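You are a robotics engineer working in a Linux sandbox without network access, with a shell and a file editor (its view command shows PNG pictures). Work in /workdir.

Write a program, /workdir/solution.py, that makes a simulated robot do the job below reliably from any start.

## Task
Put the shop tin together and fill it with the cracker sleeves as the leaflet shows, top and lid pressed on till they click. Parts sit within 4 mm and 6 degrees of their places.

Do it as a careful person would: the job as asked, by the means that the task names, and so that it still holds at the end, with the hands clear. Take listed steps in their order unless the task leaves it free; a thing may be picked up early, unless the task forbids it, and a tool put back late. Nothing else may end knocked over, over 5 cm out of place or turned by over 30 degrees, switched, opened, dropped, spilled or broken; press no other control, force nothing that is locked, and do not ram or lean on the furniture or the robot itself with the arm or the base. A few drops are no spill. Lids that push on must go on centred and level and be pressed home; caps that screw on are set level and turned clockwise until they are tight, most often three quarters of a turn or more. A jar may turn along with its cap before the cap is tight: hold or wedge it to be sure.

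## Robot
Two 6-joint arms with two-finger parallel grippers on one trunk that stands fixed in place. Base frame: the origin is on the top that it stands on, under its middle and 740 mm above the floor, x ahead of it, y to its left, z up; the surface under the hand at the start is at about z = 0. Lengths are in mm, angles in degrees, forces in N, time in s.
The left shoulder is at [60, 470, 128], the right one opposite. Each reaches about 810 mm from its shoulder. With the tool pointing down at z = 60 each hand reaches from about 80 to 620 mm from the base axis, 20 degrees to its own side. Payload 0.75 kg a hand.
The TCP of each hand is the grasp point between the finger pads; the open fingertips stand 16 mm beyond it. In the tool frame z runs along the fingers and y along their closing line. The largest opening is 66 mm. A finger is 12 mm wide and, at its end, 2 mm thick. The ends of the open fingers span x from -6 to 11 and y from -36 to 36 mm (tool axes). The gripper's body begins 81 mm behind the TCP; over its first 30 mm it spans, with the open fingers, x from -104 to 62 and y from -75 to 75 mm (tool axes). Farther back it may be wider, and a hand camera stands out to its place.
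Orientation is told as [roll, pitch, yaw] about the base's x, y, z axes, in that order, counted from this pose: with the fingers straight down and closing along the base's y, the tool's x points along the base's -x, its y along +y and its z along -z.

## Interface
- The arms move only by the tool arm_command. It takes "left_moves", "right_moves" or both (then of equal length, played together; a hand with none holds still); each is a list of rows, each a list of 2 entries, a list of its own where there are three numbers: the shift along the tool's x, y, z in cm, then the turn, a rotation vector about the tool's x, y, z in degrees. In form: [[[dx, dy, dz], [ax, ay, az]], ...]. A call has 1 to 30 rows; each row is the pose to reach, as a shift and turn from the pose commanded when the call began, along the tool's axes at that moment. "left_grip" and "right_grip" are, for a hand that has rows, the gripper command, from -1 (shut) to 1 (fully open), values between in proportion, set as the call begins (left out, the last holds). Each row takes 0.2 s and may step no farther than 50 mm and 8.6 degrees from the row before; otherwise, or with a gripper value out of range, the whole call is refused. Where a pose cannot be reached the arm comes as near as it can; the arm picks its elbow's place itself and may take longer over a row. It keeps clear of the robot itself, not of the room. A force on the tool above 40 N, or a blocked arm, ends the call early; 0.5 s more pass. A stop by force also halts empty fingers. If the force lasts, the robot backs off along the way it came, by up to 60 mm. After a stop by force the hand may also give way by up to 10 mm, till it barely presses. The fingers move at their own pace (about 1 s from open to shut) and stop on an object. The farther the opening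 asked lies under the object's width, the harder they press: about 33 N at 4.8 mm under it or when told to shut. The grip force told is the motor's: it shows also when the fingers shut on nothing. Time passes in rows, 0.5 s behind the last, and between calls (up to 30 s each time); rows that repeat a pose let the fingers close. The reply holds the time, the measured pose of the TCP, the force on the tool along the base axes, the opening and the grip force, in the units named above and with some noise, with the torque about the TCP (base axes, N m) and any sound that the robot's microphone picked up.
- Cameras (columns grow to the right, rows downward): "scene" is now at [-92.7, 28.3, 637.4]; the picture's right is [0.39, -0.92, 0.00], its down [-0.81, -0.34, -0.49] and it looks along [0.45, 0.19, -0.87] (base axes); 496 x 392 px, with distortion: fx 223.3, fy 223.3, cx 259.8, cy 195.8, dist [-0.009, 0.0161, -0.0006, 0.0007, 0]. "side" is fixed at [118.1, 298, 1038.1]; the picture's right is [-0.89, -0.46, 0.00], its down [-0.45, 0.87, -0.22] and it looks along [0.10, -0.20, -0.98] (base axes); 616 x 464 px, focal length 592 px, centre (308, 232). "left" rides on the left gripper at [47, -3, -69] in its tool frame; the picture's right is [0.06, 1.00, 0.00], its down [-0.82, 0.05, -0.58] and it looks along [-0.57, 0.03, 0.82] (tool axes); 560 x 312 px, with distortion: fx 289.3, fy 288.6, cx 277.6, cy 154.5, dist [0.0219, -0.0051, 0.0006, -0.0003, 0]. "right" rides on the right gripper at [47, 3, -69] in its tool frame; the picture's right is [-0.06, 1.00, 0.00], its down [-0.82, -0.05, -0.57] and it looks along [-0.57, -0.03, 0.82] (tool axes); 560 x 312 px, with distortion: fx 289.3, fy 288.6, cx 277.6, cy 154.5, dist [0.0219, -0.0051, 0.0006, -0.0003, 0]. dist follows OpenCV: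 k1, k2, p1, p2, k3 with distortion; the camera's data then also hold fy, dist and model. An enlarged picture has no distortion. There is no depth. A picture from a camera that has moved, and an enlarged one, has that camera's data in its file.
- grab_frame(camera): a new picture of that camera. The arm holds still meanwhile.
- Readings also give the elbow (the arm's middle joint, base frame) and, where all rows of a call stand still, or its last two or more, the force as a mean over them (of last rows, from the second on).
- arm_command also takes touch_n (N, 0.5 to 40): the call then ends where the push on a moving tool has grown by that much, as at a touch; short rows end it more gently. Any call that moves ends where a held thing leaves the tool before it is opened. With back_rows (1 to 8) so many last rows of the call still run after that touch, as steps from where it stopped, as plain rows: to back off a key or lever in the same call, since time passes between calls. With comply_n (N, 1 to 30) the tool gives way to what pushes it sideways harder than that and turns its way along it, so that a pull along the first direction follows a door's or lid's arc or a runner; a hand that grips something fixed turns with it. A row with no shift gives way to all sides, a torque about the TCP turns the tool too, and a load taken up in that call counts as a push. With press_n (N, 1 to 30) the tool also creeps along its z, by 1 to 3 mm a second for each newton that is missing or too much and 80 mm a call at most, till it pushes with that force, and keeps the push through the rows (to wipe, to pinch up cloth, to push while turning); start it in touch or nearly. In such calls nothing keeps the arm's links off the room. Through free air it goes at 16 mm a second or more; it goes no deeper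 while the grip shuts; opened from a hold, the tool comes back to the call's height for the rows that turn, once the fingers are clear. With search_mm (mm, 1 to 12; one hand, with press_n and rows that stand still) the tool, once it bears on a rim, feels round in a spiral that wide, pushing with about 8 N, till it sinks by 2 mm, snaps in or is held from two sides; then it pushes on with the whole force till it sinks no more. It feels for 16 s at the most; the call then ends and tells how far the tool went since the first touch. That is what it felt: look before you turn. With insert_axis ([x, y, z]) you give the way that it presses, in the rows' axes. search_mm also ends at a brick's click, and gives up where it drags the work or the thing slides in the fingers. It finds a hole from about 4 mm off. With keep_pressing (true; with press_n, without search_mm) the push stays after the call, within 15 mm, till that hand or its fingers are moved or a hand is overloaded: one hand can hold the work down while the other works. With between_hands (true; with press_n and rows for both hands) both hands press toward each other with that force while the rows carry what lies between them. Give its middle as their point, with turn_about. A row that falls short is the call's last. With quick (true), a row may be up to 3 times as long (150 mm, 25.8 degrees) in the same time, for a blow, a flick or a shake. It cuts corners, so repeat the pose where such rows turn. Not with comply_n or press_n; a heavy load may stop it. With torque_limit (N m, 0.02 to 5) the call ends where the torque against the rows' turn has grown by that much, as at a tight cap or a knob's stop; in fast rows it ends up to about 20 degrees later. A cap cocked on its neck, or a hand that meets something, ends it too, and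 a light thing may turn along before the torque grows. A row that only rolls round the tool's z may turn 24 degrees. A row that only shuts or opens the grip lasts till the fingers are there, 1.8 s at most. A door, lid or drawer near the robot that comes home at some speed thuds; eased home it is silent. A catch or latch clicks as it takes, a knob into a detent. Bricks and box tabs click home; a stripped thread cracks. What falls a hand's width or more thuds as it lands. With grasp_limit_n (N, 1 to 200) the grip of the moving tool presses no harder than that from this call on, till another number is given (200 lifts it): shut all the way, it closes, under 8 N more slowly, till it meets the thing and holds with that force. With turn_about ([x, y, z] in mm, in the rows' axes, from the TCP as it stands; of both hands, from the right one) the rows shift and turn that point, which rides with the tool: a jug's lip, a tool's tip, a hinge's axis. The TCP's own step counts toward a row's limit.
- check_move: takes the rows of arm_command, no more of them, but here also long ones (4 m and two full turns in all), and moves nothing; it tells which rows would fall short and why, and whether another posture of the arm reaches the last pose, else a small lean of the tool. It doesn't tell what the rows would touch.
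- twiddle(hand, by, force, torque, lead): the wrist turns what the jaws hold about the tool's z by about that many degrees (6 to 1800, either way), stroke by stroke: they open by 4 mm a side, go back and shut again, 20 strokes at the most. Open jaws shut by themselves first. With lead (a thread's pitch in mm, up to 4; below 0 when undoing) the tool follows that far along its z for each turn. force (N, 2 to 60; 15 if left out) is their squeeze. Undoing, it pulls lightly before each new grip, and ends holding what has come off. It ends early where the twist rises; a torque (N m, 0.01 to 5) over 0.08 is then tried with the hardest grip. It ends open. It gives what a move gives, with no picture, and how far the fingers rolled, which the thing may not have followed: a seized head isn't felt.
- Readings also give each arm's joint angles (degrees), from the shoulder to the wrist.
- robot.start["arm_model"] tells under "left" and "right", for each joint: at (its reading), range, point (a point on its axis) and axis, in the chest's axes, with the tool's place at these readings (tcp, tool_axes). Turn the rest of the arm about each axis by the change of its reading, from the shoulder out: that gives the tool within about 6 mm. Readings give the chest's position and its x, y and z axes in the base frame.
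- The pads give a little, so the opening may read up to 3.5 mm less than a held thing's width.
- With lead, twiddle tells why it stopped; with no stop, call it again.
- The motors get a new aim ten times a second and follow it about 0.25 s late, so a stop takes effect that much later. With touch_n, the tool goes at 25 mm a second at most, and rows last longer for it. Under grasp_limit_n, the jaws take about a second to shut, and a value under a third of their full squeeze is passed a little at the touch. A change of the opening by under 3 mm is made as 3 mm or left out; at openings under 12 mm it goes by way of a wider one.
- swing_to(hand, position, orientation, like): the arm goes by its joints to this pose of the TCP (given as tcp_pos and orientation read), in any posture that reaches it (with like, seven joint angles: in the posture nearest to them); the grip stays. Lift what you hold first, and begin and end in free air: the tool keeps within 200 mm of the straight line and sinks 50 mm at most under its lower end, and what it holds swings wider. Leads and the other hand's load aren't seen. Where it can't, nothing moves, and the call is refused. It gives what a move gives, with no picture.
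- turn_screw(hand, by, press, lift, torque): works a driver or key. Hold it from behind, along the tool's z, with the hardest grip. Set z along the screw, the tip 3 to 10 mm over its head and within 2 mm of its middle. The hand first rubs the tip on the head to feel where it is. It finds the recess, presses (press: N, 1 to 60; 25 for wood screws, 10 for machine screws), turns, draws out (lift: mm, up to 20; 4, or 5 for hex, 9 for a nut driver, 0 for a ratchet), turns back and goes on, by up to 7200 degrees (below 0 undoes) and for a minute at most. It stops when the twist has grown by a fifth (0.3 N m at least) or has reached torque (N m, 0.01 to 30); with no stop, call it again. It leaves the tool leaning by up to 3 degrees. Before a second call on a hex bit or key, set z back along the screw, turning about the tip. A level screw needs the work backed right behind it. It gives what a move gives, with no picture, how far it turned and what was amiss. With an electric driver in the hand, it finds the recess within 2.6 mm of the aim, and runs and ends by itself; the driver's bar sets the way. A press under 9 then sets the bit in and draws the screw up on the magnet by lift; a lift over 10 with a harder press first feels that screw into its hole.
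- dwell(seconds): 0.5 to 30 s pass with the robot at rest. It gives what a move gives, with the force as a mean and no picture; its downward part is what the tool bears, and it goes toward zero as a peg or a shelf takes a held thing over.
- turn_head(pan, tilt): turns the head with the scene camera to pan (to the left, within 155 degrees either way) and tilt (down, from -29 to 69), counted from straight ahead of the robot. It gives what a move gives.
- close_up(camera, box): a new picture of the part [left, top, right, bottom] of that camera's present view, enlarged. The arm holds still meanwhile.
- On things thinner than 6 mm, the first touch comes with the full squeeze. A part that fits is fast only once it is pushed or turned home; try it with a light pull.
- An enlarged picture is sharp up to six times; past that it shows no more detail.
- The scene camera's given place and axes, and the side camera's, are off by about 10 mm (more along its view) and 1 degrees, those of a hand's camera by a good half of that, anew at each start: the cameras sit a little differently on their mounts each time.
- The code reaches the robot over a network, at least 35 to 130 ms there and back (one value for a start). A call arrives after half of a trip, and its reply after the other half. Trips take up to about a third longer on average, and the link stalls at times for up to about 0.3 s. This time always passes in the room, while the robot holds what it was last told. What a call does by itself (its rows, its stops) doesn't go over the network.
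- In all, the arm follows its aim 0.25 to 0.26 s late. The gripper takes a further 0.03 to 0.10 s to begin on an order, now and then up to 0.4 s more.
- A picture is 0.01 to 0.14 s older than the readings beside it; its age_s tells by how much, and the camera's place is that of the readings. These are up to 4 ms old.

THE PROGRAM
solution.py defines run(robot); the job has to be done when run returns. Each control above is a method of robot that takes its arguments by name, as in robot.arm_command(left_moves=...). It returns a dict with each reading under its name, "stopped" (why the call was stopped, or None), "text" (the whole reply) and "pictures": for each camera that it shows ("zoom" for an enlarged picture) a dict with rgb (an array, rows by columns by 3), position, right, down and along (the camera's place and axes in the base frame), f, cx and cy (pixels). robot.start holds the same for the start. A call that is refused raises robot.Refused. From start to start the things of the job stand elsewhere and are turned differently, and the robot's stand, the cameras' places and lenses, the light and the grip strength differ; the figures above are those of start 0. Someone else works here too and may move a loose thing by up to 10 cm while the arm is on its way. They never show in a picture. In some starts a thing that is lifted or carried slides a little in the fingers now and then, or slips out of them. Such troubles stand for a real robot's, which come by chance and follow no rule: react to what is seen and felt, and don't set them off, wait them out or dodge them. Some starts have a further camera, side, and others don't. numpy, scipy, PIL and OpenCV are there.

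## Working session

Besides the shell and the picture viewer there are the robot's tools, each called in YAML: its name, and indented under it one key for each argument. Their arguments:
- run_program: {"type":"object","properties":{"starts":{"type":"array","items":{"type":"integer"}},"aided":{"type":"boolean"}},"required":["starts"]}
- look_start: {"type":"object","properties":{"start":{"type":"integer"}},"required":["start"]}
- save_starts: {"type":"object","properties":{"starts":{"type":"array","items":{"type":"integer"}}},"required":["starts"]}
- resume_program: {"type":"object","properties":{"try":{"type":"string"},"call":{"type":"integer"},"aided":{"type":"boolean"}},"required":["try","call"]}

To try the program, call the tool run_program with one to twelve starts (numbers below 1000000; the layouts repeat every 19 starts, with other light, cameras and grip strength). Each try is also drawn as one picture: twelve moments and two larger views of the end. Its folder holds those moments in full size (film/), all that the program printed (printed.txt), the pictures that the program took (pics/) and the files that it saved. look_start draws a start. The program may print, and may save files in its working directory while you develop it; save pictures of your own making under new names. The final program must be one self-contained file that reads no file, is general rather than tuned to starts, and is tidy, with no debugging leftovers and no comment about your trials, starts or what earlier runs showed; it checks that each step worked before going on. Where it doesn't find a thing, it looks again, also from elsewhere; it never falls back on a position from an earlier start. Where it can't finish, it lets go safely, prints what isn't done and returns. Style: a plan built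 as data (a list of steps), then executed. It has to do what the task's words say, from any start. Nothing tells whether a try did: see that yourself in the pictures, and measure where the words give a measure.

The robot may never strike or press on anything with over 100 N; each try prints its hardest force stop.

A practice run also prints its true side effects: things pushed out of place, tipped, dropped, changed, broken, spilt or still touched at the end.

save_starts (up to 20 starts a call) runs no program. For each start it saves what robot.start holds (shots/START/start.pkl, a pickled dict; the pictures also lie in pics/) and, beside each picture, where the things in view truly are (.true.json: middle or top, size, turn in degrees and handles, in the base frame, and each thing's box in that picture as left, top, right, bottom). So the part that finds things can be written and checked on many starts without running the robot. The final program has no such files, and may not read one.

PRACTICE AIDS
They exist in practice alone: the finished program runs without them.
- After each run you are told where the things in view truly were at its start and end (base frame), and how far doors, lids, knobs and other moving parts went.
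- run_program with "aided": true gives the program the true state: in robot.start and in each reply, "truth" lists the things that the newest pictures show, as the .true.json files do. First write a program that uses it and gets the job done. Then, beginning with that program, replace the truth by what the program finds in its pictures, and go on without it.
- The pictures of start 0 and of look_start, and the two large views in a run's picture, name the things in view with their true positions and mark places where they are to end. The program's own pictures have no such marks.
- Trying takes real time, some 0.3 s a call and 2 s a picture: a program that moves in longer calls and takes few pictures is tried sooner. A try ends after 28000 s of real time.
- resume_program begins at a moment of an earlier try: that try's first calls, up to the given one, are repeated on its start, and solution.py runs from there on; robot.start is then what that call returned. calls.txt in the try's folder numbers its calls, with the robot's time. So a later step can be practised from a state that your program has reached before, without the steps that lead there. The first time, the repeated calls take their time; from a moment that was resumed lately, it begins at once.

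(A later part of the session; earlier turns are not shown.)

```bash
cd /workdir && ls && wc -l src/*
```

```text
aid.py
cal.pkl
d1.py
d2.py
dev.py
ex.py
ex2.py
ex_full.py
g1.pkl
g1.py
g2.pkl
g2.py
g3.py
g4.py
geo.py
logwrap.py
lst.py
mk.sh
mont.py
off.py
p1.py
pics
runs
s1.py
shots
solution.py
src
start0
t.py
t1.py
t2.py
t3.py
t4.py
t5.py
t6.py
t7.py
truth.py
v
vf.py
xlib.py
   11 src/00_head.py
   93 src/10_geom.py
  103 src/12_solids.py
   61 src/15_arm.py
  342 src/20_fit.py
   98 src/30_models.py
  219 src/40_rig.py
  174 src/50_bench.py
   66 src/60_choose.py
   83 src/70_job.py
 1250 total
```

```bash
cd /workdir && cat src/00_head* src/10_geom* src/12_solids* src/15_arm*
```

```text
import collections
import functools
import itertools

import cv2
import numpy as np
from scipy.optimize import least_squares
from scipy.spatial.distance import cdist
from scipy.spatial.transform import Rotation


# ---------------------------------------------------------------- geometry

UP = np.array([0.0, 0.0, 1.0])
TOOL_DOWN = np.diag([-1.0, 1.0, -1.0])


def unit(v):
    v = np.asarray(v, float)
    return v / np.maximum(np.linalg.norm(v, axis=-1, keepdims=True), 1e-9)


def rot(vector):
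    """Rotation matrix of a rotation vector in degrees."""
    return Rotation.from_rotvec(np.radians(vector)).as_matrix()


def rotvec(matrix):
    return np.degrees(Rotation.from_matrix(matrix).as_rotvec())


def frame(position=(0, 0, 0), axes=np.eye(3)):
    """A pose, or a stack of poses, as homogeneous matrices."""
    pose = np.zeros(np.broadcast_shapes(np.shape(position)[:-1], np.shape(axes)[:-2]) + (4, 4))
    pose[..., :3, :3], pose[..., :3, 3], pose[..., 3, 3] = axes, position, 1
    return pose


def placed(x=0.0, y=0.0, z=0.0, yaw=0.0):
    return frame((x, y, z), rot([0, 0, yaw]))


def inv(pose):
    return frame(-pose[:3, :3].T @ pose[:3, 3], pose[:3, :3].T)


def apply(pose, points):
    return np.asarray(points, float) @ pose[:3, :3].T + pose[:3, 3]


def wrap(angle, period=360.0):
    return (angle + period / 2) % period - period / 2


def heading(v):
    return float(np.degrees(np.arctan2(v[1], v[0])))


def yaw_of(pose):
    return heading(pose[:3, 0])


def tilt_of(pose):
    return float(np.degrees(np.arccos(np.clip(abs(pose[2, 2]), 0, 1))))


def moved(pose, twist, pivot):
    """The pose shifted by twist[:3] and turned by twist[3:] (degrees) about the pivot."""
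    turn = rot(twist[3:])
    return frame(pivot + twist[:3] - turn @ pivot, turn) @ pose


def twist_between(start, end, pivot):
    step = end @ inv(start)
    return np.r_[apply(step, pivot) - pivot, rotvec(step[:3, :3])]


def tool_pose(position, orientation):
    return frame(position, Rotation.from_euler("xyz", orientation, degrees=True).as_matrix() @ TOOL_DOWN)


def orientation_of(pose):
    return Rotation.from_matrix(pose[:3, :3] @ TOOL_DOWN).as_euler("xyz", degrees=True)


def camera_pose(picture):
    u, _, vt = np.linalg.svd(np.array([picture["right"], picture["down"], picture["along"]], float).T)
    return frame(picture["position"], u @ vt)


def between(start, end, millimetres, degrees):
    """Poses along the straight way from the start (left out) to the end, no farther apart than given."""
    twist = twist_between(start, end, start[:3, 3])
    count = int(max(np.linalg.norm(twist[:3]) / millimetres, np.linalg.norm(twist[3:]) / degrees)) + 1
    return np.array([moved(start, twist * (k + 1) / count, start[:3, 3]) for k in range(count)])


def freedom(shift, turn, axes=np.eye(3)):
    """Columns are twists of one standard deviation, along and about the given axes."""
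    spread = np.zeros((6, 6))
    spread[:3, :3] = axes * np.broadcast_to(shift, 3)
    spread[3:, 3:] = axes * np.broadcast_to(turn, 3)
    return spread[:, np.abs(spread).sum(0) > 0]

# ---------------------------------------------------------------- solids, for clearance and lines of sight


class Box:
    def __init__(self, low, high, pose=np.eye(4)):
        self.low, self.high = np.array(low, float), np.array(high, float)
        self.pose, self.back = pose, inv(pose)
        self.corners = apply(pose, list(itertools.product(*zip(low, high))))

    def at(self, pose):
        return Box(self.low, self.high, pose @ self.pose)

    def distance(self, points):
        local = apply(self.back, points)
        return outside(np.maximum(self.low - local, local - self.high))

    def span(self, origin, way):
        """Where lines, in the solid's own axes, enter and leave it."""
        a, b = (self.low - origin) / way, (self.high - origin) / way
        return np.minimum(a, b).max(-1), np.maximum(a, b).min(-1)

    def cuts(self, eye, points, beyond=False):
        """Whether the line of sight to each point (or on past it) runs through the solid."""
        origin = apply(self.back, eye)
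        enter, leave = self.span(origin, apply(self.back, points) - origin + 1e-9)
        return (enter < leave) & (leave > 0) & (beyond | (enter < 1))


class Drum(Box):
    """A cylinder about the z axis of its pose."""

    def __init__(self, radius, bottom, top, pose=np.eye(4)):
        super().__init__([-radius, -radius, bottom], [radius, radius, top], pose)
        self.radius = radius

    def at(self, pose):
        return Drum(self.radius, self.low[2], self.high[2], pose @ self.pose)

    def distance(self, points):
        x, y, z = apply(self.back, points).T
        return outside(np.c_[np.hypot(x, y) - self.radius, np.maximum(self.low[2] - z, z - self.high[2])])

    def span(self, origin, way):
        enter, leave = super().span(origin, way)
        square = (way[..., :2] ** 2).sum(-1)
        middle = -(way[..., :2] @ origin[:2]) / square
        half = np.sqrt(np.maximum(middle ** 2 - (origin[:2] @ origin[:2] - self.radius ** 2) / square, 0))
        return np.maximum(enter, middle - half), np.minimum(leave, middle + half)


class Balls:
    """A body made of spheres, each given as x, y, z and radius."""

    def __init__(self, *parts):
        self.balls = np.vstack(parts)
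        self.centres, self.radii = self.balls[:, :3], self.balls[:, 3]
        self.corners = np.vstack([self.centres + sign * self.radii[:, None] for sign in (-1, 1)])

    def distance(self, points):
        return (cdist(points, self.centres) - self.radii).min(1)

    def cuts(self, eye, points, beyond=False):
        way, to = points - eye, self.centres - eye
        length = np.linalg.norm(way, axis=-1, keepdims=True)
        along = way @ to.T / length
        hit = (to ** 2).sum(1) - along ** 2 < self.radii ** 2
        return (hit & (along > 0) & (beyond | (along < length)) & ((to ** 2).sum(1) > (self.radii + 12) ** 2)).any(-1)

    def clearance(self, solids, enough=40.0):
        """The narrowest gap to any of the solids."""
        gap = enough
        for solid in solids:
            low, high = solid.corners.min(0), solid.corners.max(0)
            near = np.maximum(low - self.centres, self.centres - high).max(1) < self.radii + max(gap, 0)
            if near.any():
                gap = min(gap, (solid.distance(self.centres[near]) - self.radii[near]).min())
        return gap


def outside(gaps):
    return np.linalg.norm(np.maximum(gaps, 0), axis=-1) + np.minimum(gaps.max(-1), 0)


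def bar(start, end, radius):
    """A row of spheres between two points, or between two stacks of points."""
    count = int(np.linalg.norm(np.subtract(end, start), axis=-1).max() / radius) + 2
    centres = np.linspace(start, end, count).reshape(-1, 3)
    return np.c_[centres, np.full(len(centres), radius)]


def balls_at(poses, balls):
    """The spheres as they lie in one pose, or in all of a stack of poses."""
    poses = np.reshape(poses, (-1, 4, 4))
    centres = balls[:, :3] @ np.swapaxes(poses[:, :3, :3], 1, 2) + poses[:, None, :3, 3]
    return np.c_[centres.reshape(-1, 3), np.tile(balls[:, 3], len(poses))]


def cut_by(solids, eye, points, beyond=False):
    hit = np.zeros(np.shape(points)[:-1], bool)
    for solid in solids:
        hit |= solid.cuts(eye, points, beyond)
    return hit

# ---------------------------------------------------------------- kinematics

JOINTS = [0, 1, 3, 4, 5, 6]


class Chain:
    """Forward and inverse kinematics of one arm, built from the robot's own arm model."""

    def __init__(self, model, chest):
        self.zero = np.array(model["at"])[JOINTS]
        self.low, self.high = np.array(model["range"])[JOINTS].T
        self.points = apply(chest, np.array(model["point"])[JOINTS])
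        self.axes = unit(np.array(model["axis"])[JOINTS] @ chest[:3, :3].T)
        u, _, vt = np.linalg.svd(np.array(model["tool_axes"]).T)
        self.tool = chest @ frame(model["tcp"], u @ vt)

    def forward(self, angles):
        """The tool's pose and the places of the joints, for one set of joint angles or a stack of them."""
        pose, places = np.eye(4), []
        for point, axis, turn in zip(self.points, self.axes, np.moveaxis(angles - self.zero, -1, 0)):
            axes = rot(np.multiply.outer(turn, axis))
            pose = pose @ frame(point - axes @ point, axes)
            places.append(pose[..., :3, :3] @ point + pose[..., :3, 3])
        return pose @ self.tool, places

    def inverse(self, poses, offsets=0.0):
        """Elbow-up joint angles for a stack of tool poses, and each one's margin to the limits (degrees)."""
        poses = np.asarray(poses).reshape(-1, 4, 4)
        shoulder, elbow, wrist = self.points[[1, 2, 4]]
        upper, fore = np.linalg.norm(elbow - shoulder), np.linalg.norm(wrist - elbow)
        ahead = unit((wrist - shoulder) * [1, 1, 0])
        sense = np.sign(self.axes[1] @ np.cross(ahead, UP))
        steps = poses @ inv(self.tool)
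        to = steps[:, :3, :3] @ wrist + steps[:, :3, 3] - shoulder
        span = np.linalg.norm(to, axis=1)
        bend = np.arccos(np.clip((span ** 2 - upper ** 2 - fore ** 2) / (2 * upper * fore), -1, 1))
        rise = np.arcsin(to[:, 2] / span) + np.arctan2(fore * np.sin(bend), upper + fore * np.cos(bend))
        rise0, slope0 = (np.arctan2(v[2], v @ ahead) for v in (elbow - shoulder, wrist - elbow))
        turns = np.zeros((len(poses), 6))
        turns[:, 0] = signed_angle(ahead, to, self.axes[0])
        turns[:, 1] = sense * (rise - rise0)
        turns[:, 2] = sense * (rise - bend - slope0) - turns[:, 1]
        about = lambda joint: Rotation.from_rotvec(turns[:, joint, None] * self.axes[joint])
        rest = (about(0) * about(1) * about(2)).inv() * Rotation.from_matrix(steps[:, :3, :3])
        roll, pitch, spin = self.axes[3:]
        aimed = rest.apply(spin)
        turns[:, 3] = signed_angle(spin, aimed, roll)
        turns[:, 4] = signed_angle(spin, about(3).inv().apply(aimed), pitch)
        turns[:, 5] = signed_angle(pitch, ((about(3) * about(4)).inv() * rest).apply(pitch), spin)
        angles = wrap(self.zero + np.degrees(turns))
        read = angles - offsets
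        margin = np.minimum.reduce([np.minimum(read - self.low, self.high - read).min(1), np.degrees(bend) - 14,
                                    read[:, 4] - 15, 110 - abs(read[:, 3])])
        return angles, margin


def signed_angle(start, end, axis):
    """The turn about the axis (radians) that takes the one direction toward the other."""
    along = (np.asarray(start) @ axis) * (np.asarray(end) @ axis)
    return np.arctan2(np.cross(start, end) @ axis, (start * end).sum(-1) - along)
```

```bash
cd /workdir && cat src/20_fit*
```

```text
# ---------------------------------------------------------------- pictures and model fitting


def soft(x, low, high):
    return np.clip((x - low) / (high - low), 0, 1)


class View:
    """A pinhole camera in its pose, and the solids that stand in its way."""

    def __init__(self, picture, pose, blockers=()):
        self.f, self.centre = picture["f"], np.array([picture["cx"], picture["cy"]])
        self.size = np.array(picture["rgb"].shape[1::-1])
        self.pose, self.blockers = pose, list(blockers)

    def depth(self, points):
        return apply(inv(self.pose), points)[..., 2]

    def project(self, points):
        local = apply(inv(self.pose), points)
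        return self.centre + self.f * local[..., :2] / np.maximum(local[..., 2:], 1.0)

    def ray(self, pixels):
        flat = (np.asarray(pixels, float) - self.centre) / self.f
        return np.concatenate([flat, np.ones_like(flat[..., :1])], -1) @ self.pose[:3, :3].T

    def on_plane(self, pixels, height):
        ray, eye = self.ray(pixels), self.pose[:3, 3]
        return eye + ray * (height - eye[2]) / np.minimum(ray[..., 2:], -1e-3)

    def inside(self, pixels, margin=3):
        return ((pixels >= margin) & (pixels <= self.size - 1 - margin)).all(-1)


class Shot(View):
    """An undistorted picture, balanced so that the table is grey."""

    def __init__(self, picture, pose, white, blockers=()):
        super().__init__(picture, pose, blockers)
        self.rgb = picture["rgb"].astype(np.float32) / np.float32(white)
        self.layers = {}

    def layer(self, name, grain=0):
        """A derived picture: smoothed, a colour's mask, that mask with gaps of a grain filled, or a slope."""
        if (name, grain) not in self.layers:
            if name == "smooth":
                layer = cv2.GaussianBlur(self.rgb, (0, 0), 0.9)
            elif name == "tone":
                layer = np.sqrt(self.layer("smooth") + 4)
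            elif isinstance(name, tuple):
                layer = cv2.Sobel(self.layer(name[0], grain), cv2.CV_32F, *name[1:], scale=0.125)
            elif grain:
                disc = cv2.getStructuringElement(cv2.MORPH_ELLIPSE, (2 * grain + 1,) * 2)
                layer = cv2.GaussianBlur(cv2.morphologyEx(self.layer(name), cv2.MORPH_CLOSE, disc), (0, 0), grain / 4)
            else:
                layer = likeness(np.log(self.layer("smooth") + 8), name).astype(np.float32)
            self.layers[name, grain] = layer
        return self.layers[name, grain]

    def sample(self, name, pixels, grain=0):
        return sample(self.layer(name, grain), pixels)

    def along(self, name, pixels, normal, grain=0):
        """A layer's values at the pixels, each as a mean along an edge with the given normal."""
        beside = pixels + np.linspace(-4, 4, 5)[:, None, None, None] * normal[..., ::-1] * [1, -1]
        return np.atleast_3d(self.sample(name, beside, grain).mean(0))

    def slope(self, name, pixels, normal, grain=0):
        """A layer's change per pixel across such edges."""
        across, down = (self.along((name, *order), pixels, normal, grain) for order in ((1, 0), (0, 1)))
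        return across * normal[..., :1] + down * normal[..., 1:]


def sample(layer, pixels):
    flat = pixels.reshape(-1, pixels.shape[-2], 2).astype(np.float32)
    values = cv2.remap(layer, flat[..., 0], flat[..., 1], cv2.INTER_LINEAR, borderMode=cv2.BORDER_REPLICATE)
    return values.reshape(pixels.shape[:-1] + values.shape[2:])


# The tint of each material: the logarithms of red and of blue over green, with the table as grey.
TINTS = {"blue": (-0.42, 0.42), "red": (1.0, -0.18), "pink": (0.5, 0.34), "green": (-0.19, -0.38),
         "brown": (0.17, -0.24)}
PALE = {"paper": (4.92, 5.04), "white": (4.0, 4.3)}


def likeness(logs, colour):
    """How much each pixel looks like the material."""
    tint = logs[..., [0, 2]] - logs[..., [1]]
    if colour in PALE:
        return soft(logs[..., 1], *PALE[colour]) * soft(-np.linalg.norm(tint - [0.04, -0.05], axis=-1), -0.2, -0.1)
    wanted = np.array(TINTS[colour])
    return soft(tint @ wanted / (wanted @ wanted), 0.22, 0.55) * soft(unit(tint) @ unit(wanted), 0.84, 0.94)


def line(start, end, step=3.0):
    """Points along a straight edge, each followed by its direction."""
    start, end = np.array(start, float), np.array(end, float)
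    count = max(1, int(round(np.linalg.norm(end - start) / step)))
    share = (np.arange(count)[:, None] + 0.5) / count
    return np.hstack([start + share * (end - start), np.tile(unit(end - start), (count, 1))])


def circle(radius, height, step=2.5):
    angle = np.linspace(0, 2 * np.pi, int(2 * np.pi * radius / step), endpoint=False)
    c, s = np.cos(angle), np.sin(angle)
    return np.c_[radius * c, radius * s, height + 0 * c, -s, c, 0 * c]


def outline(x, y, z):
    ring = [[-x, -y, z], [x, -y, z], [x, y, z], [-x, y, z]]
    return np.vstack([line(ring[k - 1], ring[k]) for k in range(4)])


def edges_at(pose, edges):
    return np.hstack([apply(pose, edges[:, :3]), edges[:, 3:] @ pose[:3, :3].T])


def rim_of(edges, solids, eye, width, depth):
    """The edge points that lie no deeper than given behind the solids, and on which side free air is."""
    if np.isfinite(depth):
        edges = edges[~cut_by(solids, eye, edges[:, :3] - depth * unit(edges[:, :3] - eye))]
    aside = unit(np.cross(edges[:, :3] - eye, edges[:, 3:]))
    solid = [cut_by(solids, eye, edges[:, :3] + sign * width * aside, True) for sign in (-1, 1)]
    return edges, solid[0].astype(int) - solid[1]


class Model:
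    """A kind of thing: the edges by which it is recognised, its solids and its colour."""

    clear = False

    def __init__(self, edges, solids, colour, yaws=(0,), enough=0.55):
        self.edges, self.solids, self.colour = np.vstack(edges), solids, colour
        self.yaws, self.enough = yaws, enough
        corners = np.vstack([solid.corners for solid in solids])
        self.bounds = Box(corners.min(0), corners.max(0))
        self.height = self.bounds.high[2]
        sides = [np.linspace(a, b, int((b - a) / 14) + 2) for a, b in zip(self.bounds.low, self.bounds.high)]
        grid = np.array(list(itertools.product(*sides)))
        gaps = np.min([solid.distance(grid) for solid in solids], axis=0)
        self.skin = np.pad(grid[(gaps < 2) & (gaps > -12)], ((0, 0), (0, 1)), constant_values=2)
        middle = self.bounds.corners.mean(0)
        self.cloud = middle + 0.88 * (np.random.default_rng(0).permutation(self.skin)[:140, :3] - middle)

    def at(self, pose):
        return [solid.at(pose) for solid in self.solids]

    def corners(self, pose):
        return apply(pose, self.bounds.corners)

    def visible(self, eye):
        """The edge points seen from the eye, and on which side of each lies free air (0: neither)."""
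        return rim_of(self.edges, self.solids, eye, 0.7, 0.6)

    def evidence(self, shot, pixels, normal, air, scale):
        """The strength of the edge at each place along the search lines, and how well it suits this thing."""
        strength = np.linalg.norm(shot.slope("tone", pixels, normal), axis=-1)
        before, after = (shot.sample(self.colour, pixels + sign * 2.2 * normal) for sign in (-1, 1))
        unlike = 0.1 if self.colour == "white" else 0.7
        agrees = np.where(air > 0, before * (1 - unlike * after),
                          np.where(air < 0, after * (1 - unlike * before), 0.4 * (before + after)))
        return strength, saturated(strength, 0.13) * agrees


def saturated(value, half):
    return value ** 2 / (value ** 2 + half ** 2)


class Glass(Model):
    """A clear plate, known by the way that it dims and tints what lies behind its outline."""

    clear = True

    def visible(self, eye):
        edges, air = rim_of(self.edges, self.solids, eye, 0.4, np.inf)
        return edges[air != 0], air[air != 0]

    def evidence(self, shot, pixels, normal, air, scale):
        inner, outer = (shot.along("smooth", pixels + sign * 2.6 * air[..., None] * normal, normal) for sign in (-1, 1))
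        tint = np.array([0.83, 1.0, 1.0])
        added = inner - 0.54 * outer
        sheen = np.clip(added @ tint / (tint @ tint), 26, 75)[..., None]
        expected = 0.54 * outer + sheen * tint
        change = np.sqrt(outer + 4) - np.sqrt(expected + 4)
        strength = np.maximum((shot.slope("tone", pixels, normal) * air[..., None] * unit(change)).sum(-1), 0)
        misfit = np.linalg.norm(inner - expected, axis=-1) / (2 + 0.12 * np.linalg.norm(outer - expected, axis=-1))
        return strength, saturated(strength, 0.07) * np.exp(-0.5 * misfit ** 2)


class Sleeve(Model):
    """A stack of ragged crackers in clear film, known by the outline of its colour."""

    def __init__(self, colour):
        super().__init__([circle(25, 2), circle(23.5, 118)], [Drum(25, 0, 126)], colour)
        self.stack = [Drum(25, 1, 119)]

    def visible(self, eye):
        beside = heading(eye) + np.array([-1, 1]) * np.degrees(np.arccos(min(25 / np.hypot(*eye[:2]), 1)))
        flanks = [edges_at(placed(yaw=yaw), line([25.5, 0, 4], [25.5, 0, 116])) for yaw in beside]
        edges, air = rim_of(np.vstack([self.edges] + flanks), self.stack, eye, 2.5, np.inf)
        return edges[air != 0], air[air != 0]

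    def evidence(self, shot, pixels, normal, air, scale):
        grain = int(np.clip(3.5 / scale, 2, 14))
        strength = np.maximum(-air * shot.slope(self.colour, pixels, normal, grain)[..., 0], 0)
        return strength, saturated(strength * (grain / 4 + 0.8), 0.12)


Sight = collections.namedtuple("Sight", "points pixels pixel normal air push")
Matches = collections.namedtuple("Matches", "slopes offsets weights pixel points")
Fit = collections.namedtuple("Fit", "pose score count information")


def sight(view, model, pose):
    """The model's edge points in view: where they appear, and how far each shifts across its edge per mm."""
    eye = view.pose[:3, 3]
    edges, air = model.visible(apply(inv(pose), eye))
    edges = edges_at(pose, edges)
    points = edges[:, :3]
    pixels, pixel = view.project(points), view.depth(points) / view.f
    rate = lambda way: (view.project(points + 0.1 * way) - pixels) * pixel[:, None] / 0.1
    along = rate(edges[:, 3:])
    keep = view.inside(pixels) & (pixel * view.f > 30) & (np.linalg.norm(along, axis=1) > 0.25)
    keep[keep] = ~cut_by(view.blockers, eye, points[keep])
    normal = unit(np.c_[-along[:, 1], along[:, 0]])
    push = np.stack([(rate(axis) * normal).sum(1) for axis in np.eye(3)], 1)
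    return Sight(*(values[keep] for values in (points, pixels, pixel, normal, air, push)))


def slopes_about(points, push, pivot):
    return np.hstack([push, np.radians(np.cross(points - pivot, push))])


def find_edges(shot, model, pose, pivot, reach):
    """Searches across each visible edge of the model, up to reach mm, for candidates in the picture."""
    points, pixels, pixel, normal, air, push = sight(shot, model, pose)
    if not len(points):
        return None
    steps = int(np.clip(reach / np.median(pixel) / 0.7, 5, 90))
    offsets = np.linspace(-reach, reach, 2 * steps + 1)
    search = pixels[:, None] + (offsets / pixel[:, None])[..., None] * normal[:, None]
    strength, weight = model.evidence(shot, search, normal[:, None], air[:, None], np.median(pixel))
    left, mid, right = strength[:, :-2], strength[:, 1:-1], strength[:, 2:]
    weight = (weight * shot.inside(search, 2))[:, 1:-1] * ((mid > left) & (mid >= right))
    exact = offsets[1:-1] + reach / steps * 0.5 * (left - right) / np.minimum(left - 2 * mid + right, -1e-6)
    best = np.argsort(-weight, axis=1)[:, :8]
    slopes = slopes_about(points, push, pivot)
    return Matches(slopes, np.take_along_axis(exact, best, 1), np.take_along_axis(weight, best, 1), pixel, points)


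def agreement(matches, shifts, blur):
    """For each hypothesis and edge point, the weight and the offset of its best candidate."""
    width = np.maximum(blur, 0.8 * matches.pixel)[:, None]
    value = matches.weights * np.exp(-0.5 * ((matches.offsets - shifts[..., None]) / width) ** 2)
    best = value.argmax(-1)
    return value.max(-1), matches.offsets[np.arange(len(width)), best]


def best_step(matches, spread, state, blur, scatter):
    """The change of state that lays the edges best on their candidates: random starts, then annealing."""
    slopes = matches.slopes @ spread
    count, size = slopes.shape
    doubt = count / 150
    trials = np.zeros((1, size))
    if scatter:
        trials = np.vstack([trials, np.random.default_rng(0).normal(size=(3000, size)) * scatter])
        grid = np.arange(-60, 61) * blur / 3
        table = agreement(matches, np.repeat(grid[:, None], count, 1), blur)[0]
        cells = np.clip(np.rint(trials @ slopes.T / (blur / 3)) + 60, 0, 120).astype(int)
        merit = table[cells, np.arange(count)].sum(1) - 0.5 * doubt * ((trials + state) ** 2).sum(1)
        trials = trials[np.r_[0, np.argsort(-merit)[:24]]]
    for width in np.repeat(blur * 0.55 ** np.arange(4), 3):
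        weight, offset = agreement(matches, trials @ slopes.T, width)
        weight = weight / np.maximum(width, 0.8 * matches.pixel) ** 2
        normal = np.einsum("tn,ni,nj->tij", weight, slopes, slopes, optimize=True) + doubt * np.eye(size)
        trials = np.linalg.solve(normal, ((weight * offset) @ slopes - doubt * state)[..., None])[..., 0]
    merit = agreement(matches, trials @ slopes.T, width)[0].sum(1) - 0.5 * doubt * ((trials + state) ** 2).sum(1)
    return trials[merit.argmax()]


def fit(shots, model, guess, spread, pivot=None):
    """The pose, near the guess and within the given freedom, in which the model matches the shots."""
    pivot = guess[:3, 3] if pivot is None else pivot
    arms = model.corners(guess) - pivot
    sway = spread[:3].T[:, None] + np.cross(np.radians(spread[3:].T[:, None]), arms)
    doubt = float(np.sqrt((sway ** 2).sum((0, 2)).mean() / 2))
    stages = [(2.5 * doubt + 2, max(doubt / 3.5, 0.8), 1.0), (doubt + 2, max(doubt / 7, 0.7), 0.3), (2.0, 0.5, 0),
              (1.5, 0.3, 0)]
    state, pose = np.zeros(spread.shape[1]), guess
    for reach, blur, scatter in stages:
        centre = pivot + (spread @ state)[:3]
        found = [m for m in (find_edges(shot, model, pose, centre, reach) for shot in shots) if m is not None]
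        if not found:
            return Fit(guess, 0.0, 0, np.zeros((6, 6)))
        matches = Matches(*(np.concatenate([pad(part, name) for part in parts])
                            for name, parts in zip(Matches._fields, zip(*found))))
        step = best_step(matches, spread, state, blur, scatter)
        state = state + step
        pose = moved(guess, spread @ state, pivot)
    weight = agreement(matches, matches.slopes @ spread @ step, 0.3)[0]
    slopes = slopes_about(matches.points, matches.slopes[:, :3], pose[:3, 3])
    information = (slopes.T * weight / np.maximum(matches.pixel, 0.3) ** 2) @ slopes / 10
    return Fit(pose, float(weight.mean()), len(weight), information)


def pad(part, name):
    return np.pad(part, ((0, 0), (0, 8 - part.shape[1]))) if name in ("offsets", "weights") else part


def search(shot, parts, spots, yaws, claimed=()):
    """Poses on the table, best first, in which the parts (models with their places in a group) cover their colours.

    What lies behind a blocker doesn't count against a pose; what a claimed solid covers doesn't count at all.
    """
    eye, first = shot.pose[:3, 3], parts[0][0]
    coarse = np.stack(np.meshgrid(*(np.arange(1.5, n, 4) for n in shot.size)), -1)
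    floor = shot.on_plane(coarse.reshape(-1, 2), 0)
    hidden, taken = (cv2.resize(np.float32(cut_by(solids, eye, floor)).reshape(coarse.shape[:2]), tuple(shot.size))
                     for solids in (shot.blockers, claimed))
    merit = shot.layer(first.colour, 2) - 0.4
    merit = np.maximum(merit, merit * (1 - hidden)) * (1 - cv2.dilate(taken, np.ones((5, 5))))
    cloud = np.vstack([apply(pose, model.cloud) for model, pose in parts])
    rim = outline(*(first.bounds.high[:2] + 14), 0)[::5, :3]

    def merits(points):
        pixels = shot.project(spots[:, None] + points)
        return sample(merit, pixels) * shot.inside(pixels, 0)

    spots = spots[sample(cv2.blur(np.maximum(merit, 0), (21, 21)), shot.project(spots + cloud.mean(0) * UP)) > 0.02]
    if not len(spots):
        return
    scores = []
    for yaw in yaws:
        inner, outer = (apply(placed(yaw=yaw), points) for points in (cloud, rim))
        near = (spots - eye)[:, :2] @ outer[:, :2].T < 0
        scores.append(merits(inner).mean(1) - 1.5 * (np.maximum(merits(outer), 0) * near).sum(1) / near.sum(1))
    scores, best = np.max(scores, axis=0), np.argmax(scores, axis=0)
    while scores.max() > 0:
        k = scores.argmax()
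        yield scores[k], placed(*spots[k], yaws[best[k]])
        scores[np.linalg.norm(spots - spots[k], axis=1) < first.bounds.high[:2].mean()] = 0
```

```bash
cd /workdir && cat src/30_models* src/40_rig*
```

```text
# ---------------------------------------------------------------- the parts (mm, origin under the middle)


def tin_model(windows=(0, 1, 3)):
    """Wall 0 faces the tin's -y, the others follow anticlockwise; wall 2 is the solid one."""
    edges, solids = [], [Box([-68, -68, 0], [68, 68, 4])]
    for wall in range(4):
        lines = [line([-65, -65, 115], [65, -65, 115]), line([-68, -68, 115], [68, -68, 115]),
                 line([-68, -68, 0], [68, -68, 0], 5), line([-68, -68, 0], [-68, -68, 100])]
        boxes = [Box([-69, -70.7, 104], [69, -68, 108])]
        if wall in windows:
            for y in (-68, -65):
                ring = [[-44, y, 24], [44, y, 24], [44, y, 96], [-44, y, 96]]
                lines += [line(ring[k - 1], ring[k], 4) for k in range(4)]
            boxes += [Box([-68, -68, 0], [68, -65, 24]), Box([-68, -68, 96], [68, -65, 115]),
                      Box([-68, -68, 0], [-44, -65, 115]), Box([44, -68, 0], [68, -65, 115]),
                      Box([-56, -60.3, 0], [-45, -57.3, 113]), Box([45, -60.3, 0], [56, -57.3, 113])]
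        else:
            boxes.append(Box([-68, -68, 0], [68, -65, 115]))
        turn = placed(yaw=90 * wall)
        edges.append(edges_at(turn, np.vstack(lines)))
        solids += [box.at(turn) for box in boxes]
    return Model(edges, solids, "blue", range(0, 90, 9))


def box_edges(x, y, height):
    posts = [line([i * x, j * y, 0], [i * x, j * y, height]) for i in (-1, 1) for j in (-1, 1)]
    return [outline(x, y, 0), outline(x, y, height)] + posts


def plate_model(kind, width, height, colour):
    x = width / 2
    return kind(box_edges(x, 1.5, height), [Box([-x, -1.5, 0], [x, 1.5, height])], colour)


def block_model():
    slots = [line([-50, y + side, 34], [50, y + side, 34]) for y in SLOTS for side in (-2.5, 2.5)]
    return Model(box_edges(50, 108, 34) + slots, [Box([-50, -108, 0], [50, 108, 34])], "brown", range(0, 360, 9))


def top_model():
    collar = [Box([41.6, -5.5, 35], [43.6, 5.5, 50.8], placed(yaw=yaw)) for yaw in range(0, 360, 15)]
    return Model(box_edges(72, 72, 35) + [circle(44, 51), circle(41.5, 51)],
                 [Box([-72, -72, 0], [72, 72, 35])] + collar, "blue", range(0, 90, 9))


def leaflet_model():
    slope = frame((0, -96, 0), rot([-36, 0, 0]))
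    ring = apply(slope, [[-210, 0, 0], [210, 0, 0], [210, 0, 327], [-210, 0, 327]])
    return Model([line(ring[k - 1], ring[k], 6) for k in range(4)], [Box([-210, 0, 0], [210, 4, 327], slope)], "paper",
                 range(-120, -59, 6), 0.25)


SLOTS = (-90, -45, 0, 45, 90)
TIN, BLOCK, TOP, LEAFLET = tin_model(), block_model(), top_model(), leaflet_model()
PANE = plate_model(Glass, 104, 124, None)
WHITE, BROWN = plate_model(Model, 118, 100, "white"), plate_model(Model, 118, 100, "brown")
PINK, GREEN = Sleeve("pink"), Sleeve("green")
LID = Model([circle(49.5, 0), circle(49.5, 17)], [Drum(49.5, 0, 17), Drum(13, 17, 40)], "red")


def grasps(points, yaws, tilts):
    """Tool poses at points of a part, turned about its upright axis and tilted about the closing line."""
    return np.array([placed(yaw=yaw) @ frame(point, rot([0, tilt, 0]) @ TOOL_DOWN)
                     for point in points for yaw in yaws for tilt in tilts])


# How a kind of part is handled: the jaws' opening to take it, round it and to let it go, the squeeze,
# the height at which it first meets the tin, and the turns about its upright axis that leave it the same.
Kind = collections.namedtuple("Kind", "name model grasps opening width release squeeze entry turns")
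HALF, QUARTER, ANY = (0, 180), (0, 90, 180, 270), range(0, 360, 15)
TILTS = (0, 12, -12, 24, -24, 36, -36, 48, -48, 60, -60)
KINDS = {kind.name: kind for kind in [
    Kind("pane", PANE, grasps([(x, 0, 115) for x in (0, -18, 18)], HALF, TILTS), 24, 3, 10, 200, 115, HALF),
    Kind("white divider", WHITE, grasps([(x, 0, 91) for x in (-22, 22)], HALF, TILTS), 24, 3, 12, 200, 128, HALF),
    Kind("brown divider", BROWN, grasps([(x, 0, 91) for x in (-28, 28)], HALF, TILTS), 24, 3, 12, 200, 128, HALF),
    Kind("pink sleeve", PINK, grasps([(0, 0, 122)], ANY, TILTS), 66, 50, 57, 12, 130, ANY),
    Kind("green sleeve", GREEN, grasps([(0, 0, 122)], ANY, TILTS), 66, 50, 57, 12, 130, ANY),
    Kind("top", TOP, grasps([(0, -42.5, 54), (0, 42.5, 54)], ANY, (0, 8, -8, 16, -16, 24, -24)), 22, 3, 14, 200, 130,
         QUARTER),
    Kind("lid", LID, grasps([(0, 0, 37)], ANY, TILTS), 50, 26, 44, 200, 152, ANY),
]}

Step = collections.namedtuple("Step", "what kind seat pressed")
PLAN = [
    Step("the front pane", "pane", placed(0, -61.5, 4), False),
    Step("the right pane", "pane", placed(61.5, 0, 4, 90), False),
    Step("the left pane", "pane", placed(-61.5, 0, 4, 90), False),
    Step("the white divider", "white divider", placed(0, 0, 4), False),
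    Step("the brown divider", "brown divider", placed(0, 0, 4, 90), False),
    Step("the pink sleeve at the back left", "pink sleeve", placed(-30.5, 31.5, 4), False),
    Step("the pink sleeve at the front right", "pink sleeve", placed(30.5, -30.5, 4), False),
    Step("the green sleeve at the back right", "green sleeve", placed(30.5, 31.5, 4), False),
    Step("the green sleeve at the front left", "green sleeve", placed(-30.5, -30.5, 4), False),
    Step("the top", "top", placed(0, 0, 101), True),
    Step("the lid", "lid", placed(0, 0, 138), True),
]

# ---------------------------------------------------------------- the robot


class Trouble(Exception):
    """A step did not go as it should."""


def require(condition, complaint):
    if not condition:
        raise Trouble(complaint)


FULL_OPENING = 66.0
TABLE = np.array(list(itertools.product(np.arange(0, 740, 7.0), np.arange(-480, 560, 7.0), [0])))
FURNITURE = [Box([-2000, -2000, -100], [2000, 2000, 0]), Drum(55, 0, 45, placed(25)),
             Balls(bar([25, 0, 0], [-161, 0, 600], 38), [[-110, 0, 640, 80]])]


@functools.lru_cache(maxsize=None)
def gripper(opening):
    """Spheres that fill the fingers, the rail, the cameras and the wrist, in the tool's axes."""
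    parts, height = [], 1.6
    while height < 80:
        radius = max(0.75 + 0.225 * height, 1.6)
        half = 6 + 0.3 * height - radius
        for y in (-opening / 2 - radius, opening / 2 + radius):
            parts.append(bar([-half, y, 16 - height], [half, y, 16 - height], radius))
        height += 1.3 * radius
    parts += [bar([x, -60, -86], [x, 60, -86], 18) for x in (-16, 16)]
    parts += [bar([-40, y, -115], [-82, y, -115], 26) for y in (-8, 8)]
    return np.vstack(parts + [[[54, 0, -80, 17]], bar([0, 0, -125], [0, 0, -200], 38)])


class Camera:
    """A camera, with the errors of its mount as far as they are known."""

    def __init__(self, robot, name, doubt):
        self.robot, self.name = robot, name
        self.lens = robot.start["pictures"][name]
        self.size = np.array(self.lens["rgb"].shape[1::-1])
        self.doubt, self.error = np.array(doubt, float), np.zeros(len(doubt))
        self.told = camera_pose(self.lens)
        self.white = np.ones(3)

    def corrected(self, told, error):
        return moved(told, error, told[:3, 3])

    def outlook(self):
        return View(self.lens, self.corrected(self.told, self.error))

    def shoot(self, points=None):
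        """A new picture, enlarged to show the points."""
        low, high = np.zeros(2), self.size
        if points is not None:
            pixels = np.clip(self.outlook().project(points), 0, self.size)
            half = np.maximum(np.ptp(pixels, axis=0) / 2 + 6, self.size / 12)
            half = np.minimum(half, self.size / 2)
            middle = np.clip((pixels.min(0) + pixels.max(0)) / 2, half, self.size - half)
            low, high = middle - half, middle + half
        picture = self.robot.close_up(camera=self.name, box=[int(v) for v in (*low, *high)])["pictures"]["zoom"]
        self.told = camera_pose(picture)
        return Shot(picture, self.corrected(self.told, self.error), self.white)

    def balance(self, blockers):
        """Takes the commonest colour of the table in view as grey."""
        self.white = np.ones(3)
        shot = self.shoot()
        spots = TABLE[shot.inside(shot.project(TABLE)) & (TABLE[:, 0] < 480) & (abs(TABLE[:, 1]) < 330)]
        spots = spots[~cut_by(blockers, shot.pose[:3, 3], spots)]
        colours = np.log(shot.sample("smooth", shot.project(spots)) + 1)[::len(spots) // 600 + 1]
        tones = np.c_[colours[:, [0, 2]] - colours[:, [1]], colours[:, 1] / 4]
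        alike = cdist(tones, tones) < 0.05
        self.white = np.exp(colours[alike[alike.sum(1).argmax()]].mean(0)) / 128


class Hand(Camera):
    """An arm with its gripper and camera. Its error is the camera mount's, followed by the joints' offsets."""

    def __init__(self, robot, side):
        super().__init__(robot, side, [6, 6, 7, 0.6, 0.6, 0.6, 1.5, 1, 1, 2.5, 2, 3])
        start = robot.start
        self.chain = Chain(start["arm_model"][side], frame(start["chest position"], np.array(start["chest axes"]).T))
        self.command = tool_pose(start[side + "_tcp_pos"], start[side + "_orientation"])
        self.mount = inv(self.command) @ self.told
        self.lead = np.array([[-0.15, -1.2, -0.55, -0.4, -0.3, -0.4], [0.15, 0.6, 0.55, 0.4, 0.3, 0.4]])
        self.rest = self.chain.inverse(tool_pose(self.chain.points[1] * [1, 0.94, 0] + [170, 0, 300], [0, 0, 0]))[0][0]
        self.load = None
        self.note(start)

    def note(self, reply):
        self.reading = tool_pose(reply[self.name + "_tcp_pos"], reply[self.name + "_orientation"])
        self.told = self.reading @ self.mount
        self.opening = reply[self.name + "_opening"]
        self.force = np.array(reply[self.name + "_force"])

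    @property
    def angles(self):
        return self.chain.inverse(self.reading)[0][0] + self.error[6:]

    @property
    def pose(self):
        return self.chain.forward(self.angles)[0]

    def true_mount(self, error):
        return moved(self.mount, error[:6], self.mount[:3, 3])

    def corrected(self, told, error):
        angles = self.chain.inverse(told @ inv(self.mount))[0][0]
        return self.chain.forward(angles + error[6:])[0] @ self.true_mount(error)

    def reach(self, poses):
        """Joint angles for the poses, and how far inside the arm's limits they lie."""
        return self.chain.inverse(poses, self.error[6:])

    def body(self, angles=None, opening=None, load=True):
        """The arm, and what it holds, at one set of joint angles or at all of a stack."""
        tools, places = self.chain.forward(self.angles if angles is None else angles)
        parts = [balls_at(tools, gripper(round(self.opening if opening is None else opening))),
                 bar(places[2], places[4], 42), bar((places[1] + places[2]) / 2, places[2], 48)]
        if load and self.load:
            parts.append(balls_at(tools @ self.load.local, self.load.model.skin))
        return Balls(*parts)

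    def send(self, poses, **options):
        """Commands the poses, one per row. Returns the last reply."""
        for first in range(0, len(poses), 20):
            steps = inv(self.command) @ np.array(poses[first:first + 20])
            rows = [[(step[:3, 3] / 10).tolist(), rotvec(step[:3, :3]).tolist()] for step in steps]
            reply = self.robot.arm_command(**{self.name + "_moves": rows}, **options)
            self.note(reply)
            self.command = poses[first:first + 20][-1]
            if reply["stopped"] or "out of reach" in reply["text"]:
                self.command = self.reading
                raise Trouble(f"the {self.name} arm was stopped: {reply['stopped'] or 'out of reach'}")
        return reply

    def follow(self, goals, free=True):
        """Takes the joints through the goals, leading each by its friction, and learns that lead."""
        goals = np.reshape(goals, (-1, 6)) - self.error[6:]
        start = place = self.angles - self.error[6:]
        lead, way, poses = self.chain.inverse(self.command)[0][0] - place, np.zeros(6), [self.command]
        for goal in goals:
            moves = abs(goal - place) > 0.04
            way, place = np.where(moves, np.sign(goal - place), way), np.where(moves, goal, place)
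            lead = np.where(way > 0, self.lead[1], np.where(way < 0, self.lead[0], lead))
            poses += list(between(poses[-1], self.chain.forward(place + lead)[0], 40, 6.5))
        self.send(poses[1:] + poses[-1:] * 3)
        short = place - (self.angles - self.error[6:])
        if free or np.linalg.norm(self.reading[:3, 3] - self.chain.forward(place)[0][:3, 3]) < 2.5:
            far = abs(place - start) > 3
            for edge, sign in zip(self.lead, (-1, 1)):
                edge += np.clip(short, -0.5, 0.5) * np.where(way == sign, 0.8, 0.4 * far)
            self.lead.sort(axis=0)

    def glide(self, pose, step=20.0, free=True):
        """Moves the tool in a straight line. Returns by how much it falls short."""
        angles, margin = self.reach(between(self.pose, pose, step, step / 5))
        require(margin.min() > 0 and abs(angles - self.angles).max() < 120, f"out of the {self.name} arm's reach")
        self.follow(angles, free)
        return pose[:3, 3] - self.pose[:3, 3]

    def settle(self, pose, tolerance=0.7, point=(0, 0, 0)):
        """Corrects until a point that rides with the tool is where it should be."""
        for _ in range(6):
            miss = twist_between(self.pose, pose, apply(pose, point))
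            if np.linalg.norm(miss[:3]) < tolerance and np.linalg.norm(miss[3:]) < tolerance / 2:
                return
            self.glide(pose)

    def grip(self, opening, force=200.0):
        """Sets the jaws while the arm stands still."""
        value = float(np.clip(2 * opening / FULL_OPENING - 1, -1, 1))
        self.send([self.command] * 4, grasp_limit_n=force, **{self.name + "_grip": value})

    def route(self, goal, solids, margin):
        """The legs, straight in the joints, of a way to the goal that keeps clear of the solids."""
        start = self.angles
        margin = min(margin, *(0.75 * self.body(end).clearance(solids) - 0.5 for end in (start, goal)))
        clear = lambda a, b: self.body(self.leg(a, b, 12)).clearance(solids) >= margin
        if clear(start, goal):
            return [goal]
        rng = np.random.default_rng(0)
        stops = start + rng.uniform(-0.1, 1.1, (600, 1)) * (goal - start) + rng.normal(size=(600, 6)) * 16
        stops = stops[self.reach(self.chain.forward(stops)[0])[1] > 3]
        stops = stops[(abs(stops - self.reach(self.chain.forward(stops)[0])[0]) < 1).all(1)]
        length = np.linalg.norm(stops - start, axis=1) + np.linalg.norm(stops - goal, axis=1)
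        out, back = [], []
        for stop in stops[np.argsort(length)]:
            if self.body(stop).clearance(solids) > margin + 5:
                leaves, arrives = clear(start, stop), clear(stop, goal)
                if leaves and arrives:
                    return [stop, goal]
                out += [stop] * int(leaves)
                back += [stop] * int(arrives)
        for first, second in itertools.product(out[:12], back[:12]):
            if clear(first, second):
                return [first, second, goal]
        raise Trouble(f"no free way for the {self.name} arm")

    def leg(self, start, end, step):
        """Joint angles along a straight leg, with about the given step of the tool between them."""
        tools = self.chain.forward(np.linspace(start, end, 9))[0]
        sweep = np.linalg.norm(np.diff(tools[:, :3, 3], axis=0), axis=1).max()
        turn = np.linalg.norm(rotvec(np.swapaxes(tools[:-1, :3, :3], 1, 2) @ tools[1:, :3, :3]), axis=1).max()
        return np.linspace(start, end, int(8 * max(sweep, 6 * turn) / step) + 2)[1:]

    def travel(self, goal, solids, margin=22.0):
        for stop in self.route(goal, solids, margin):
            self.follow(self.leg(self.angles, stop, 34))

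    def viewpoints(self, target, distances, elevations):
        """Joint angles, in no order, at which the camera looks at the target."""
        rng = np.random.default_rng(0)
        azimuth, elevation, roll, distance = rng.uniform(*zip((-180, 180), elevations, (-100, 100), distances),
                                                         (4000, 4)).T
        axes = Rotation.from_euler("ZXZ", np.c_[azimuth, -90 - elevation, roll], degrees=True).as_matrix()
        cameras = frame(target - distance[:, None] * axes[:, :, 2], axes)
        angles, margin = self.reach(cameras @ inv(self.true_mount(self.error)))
        return angles[(margin > 7) & (abs(angles[:, 3]) < 75)]
```

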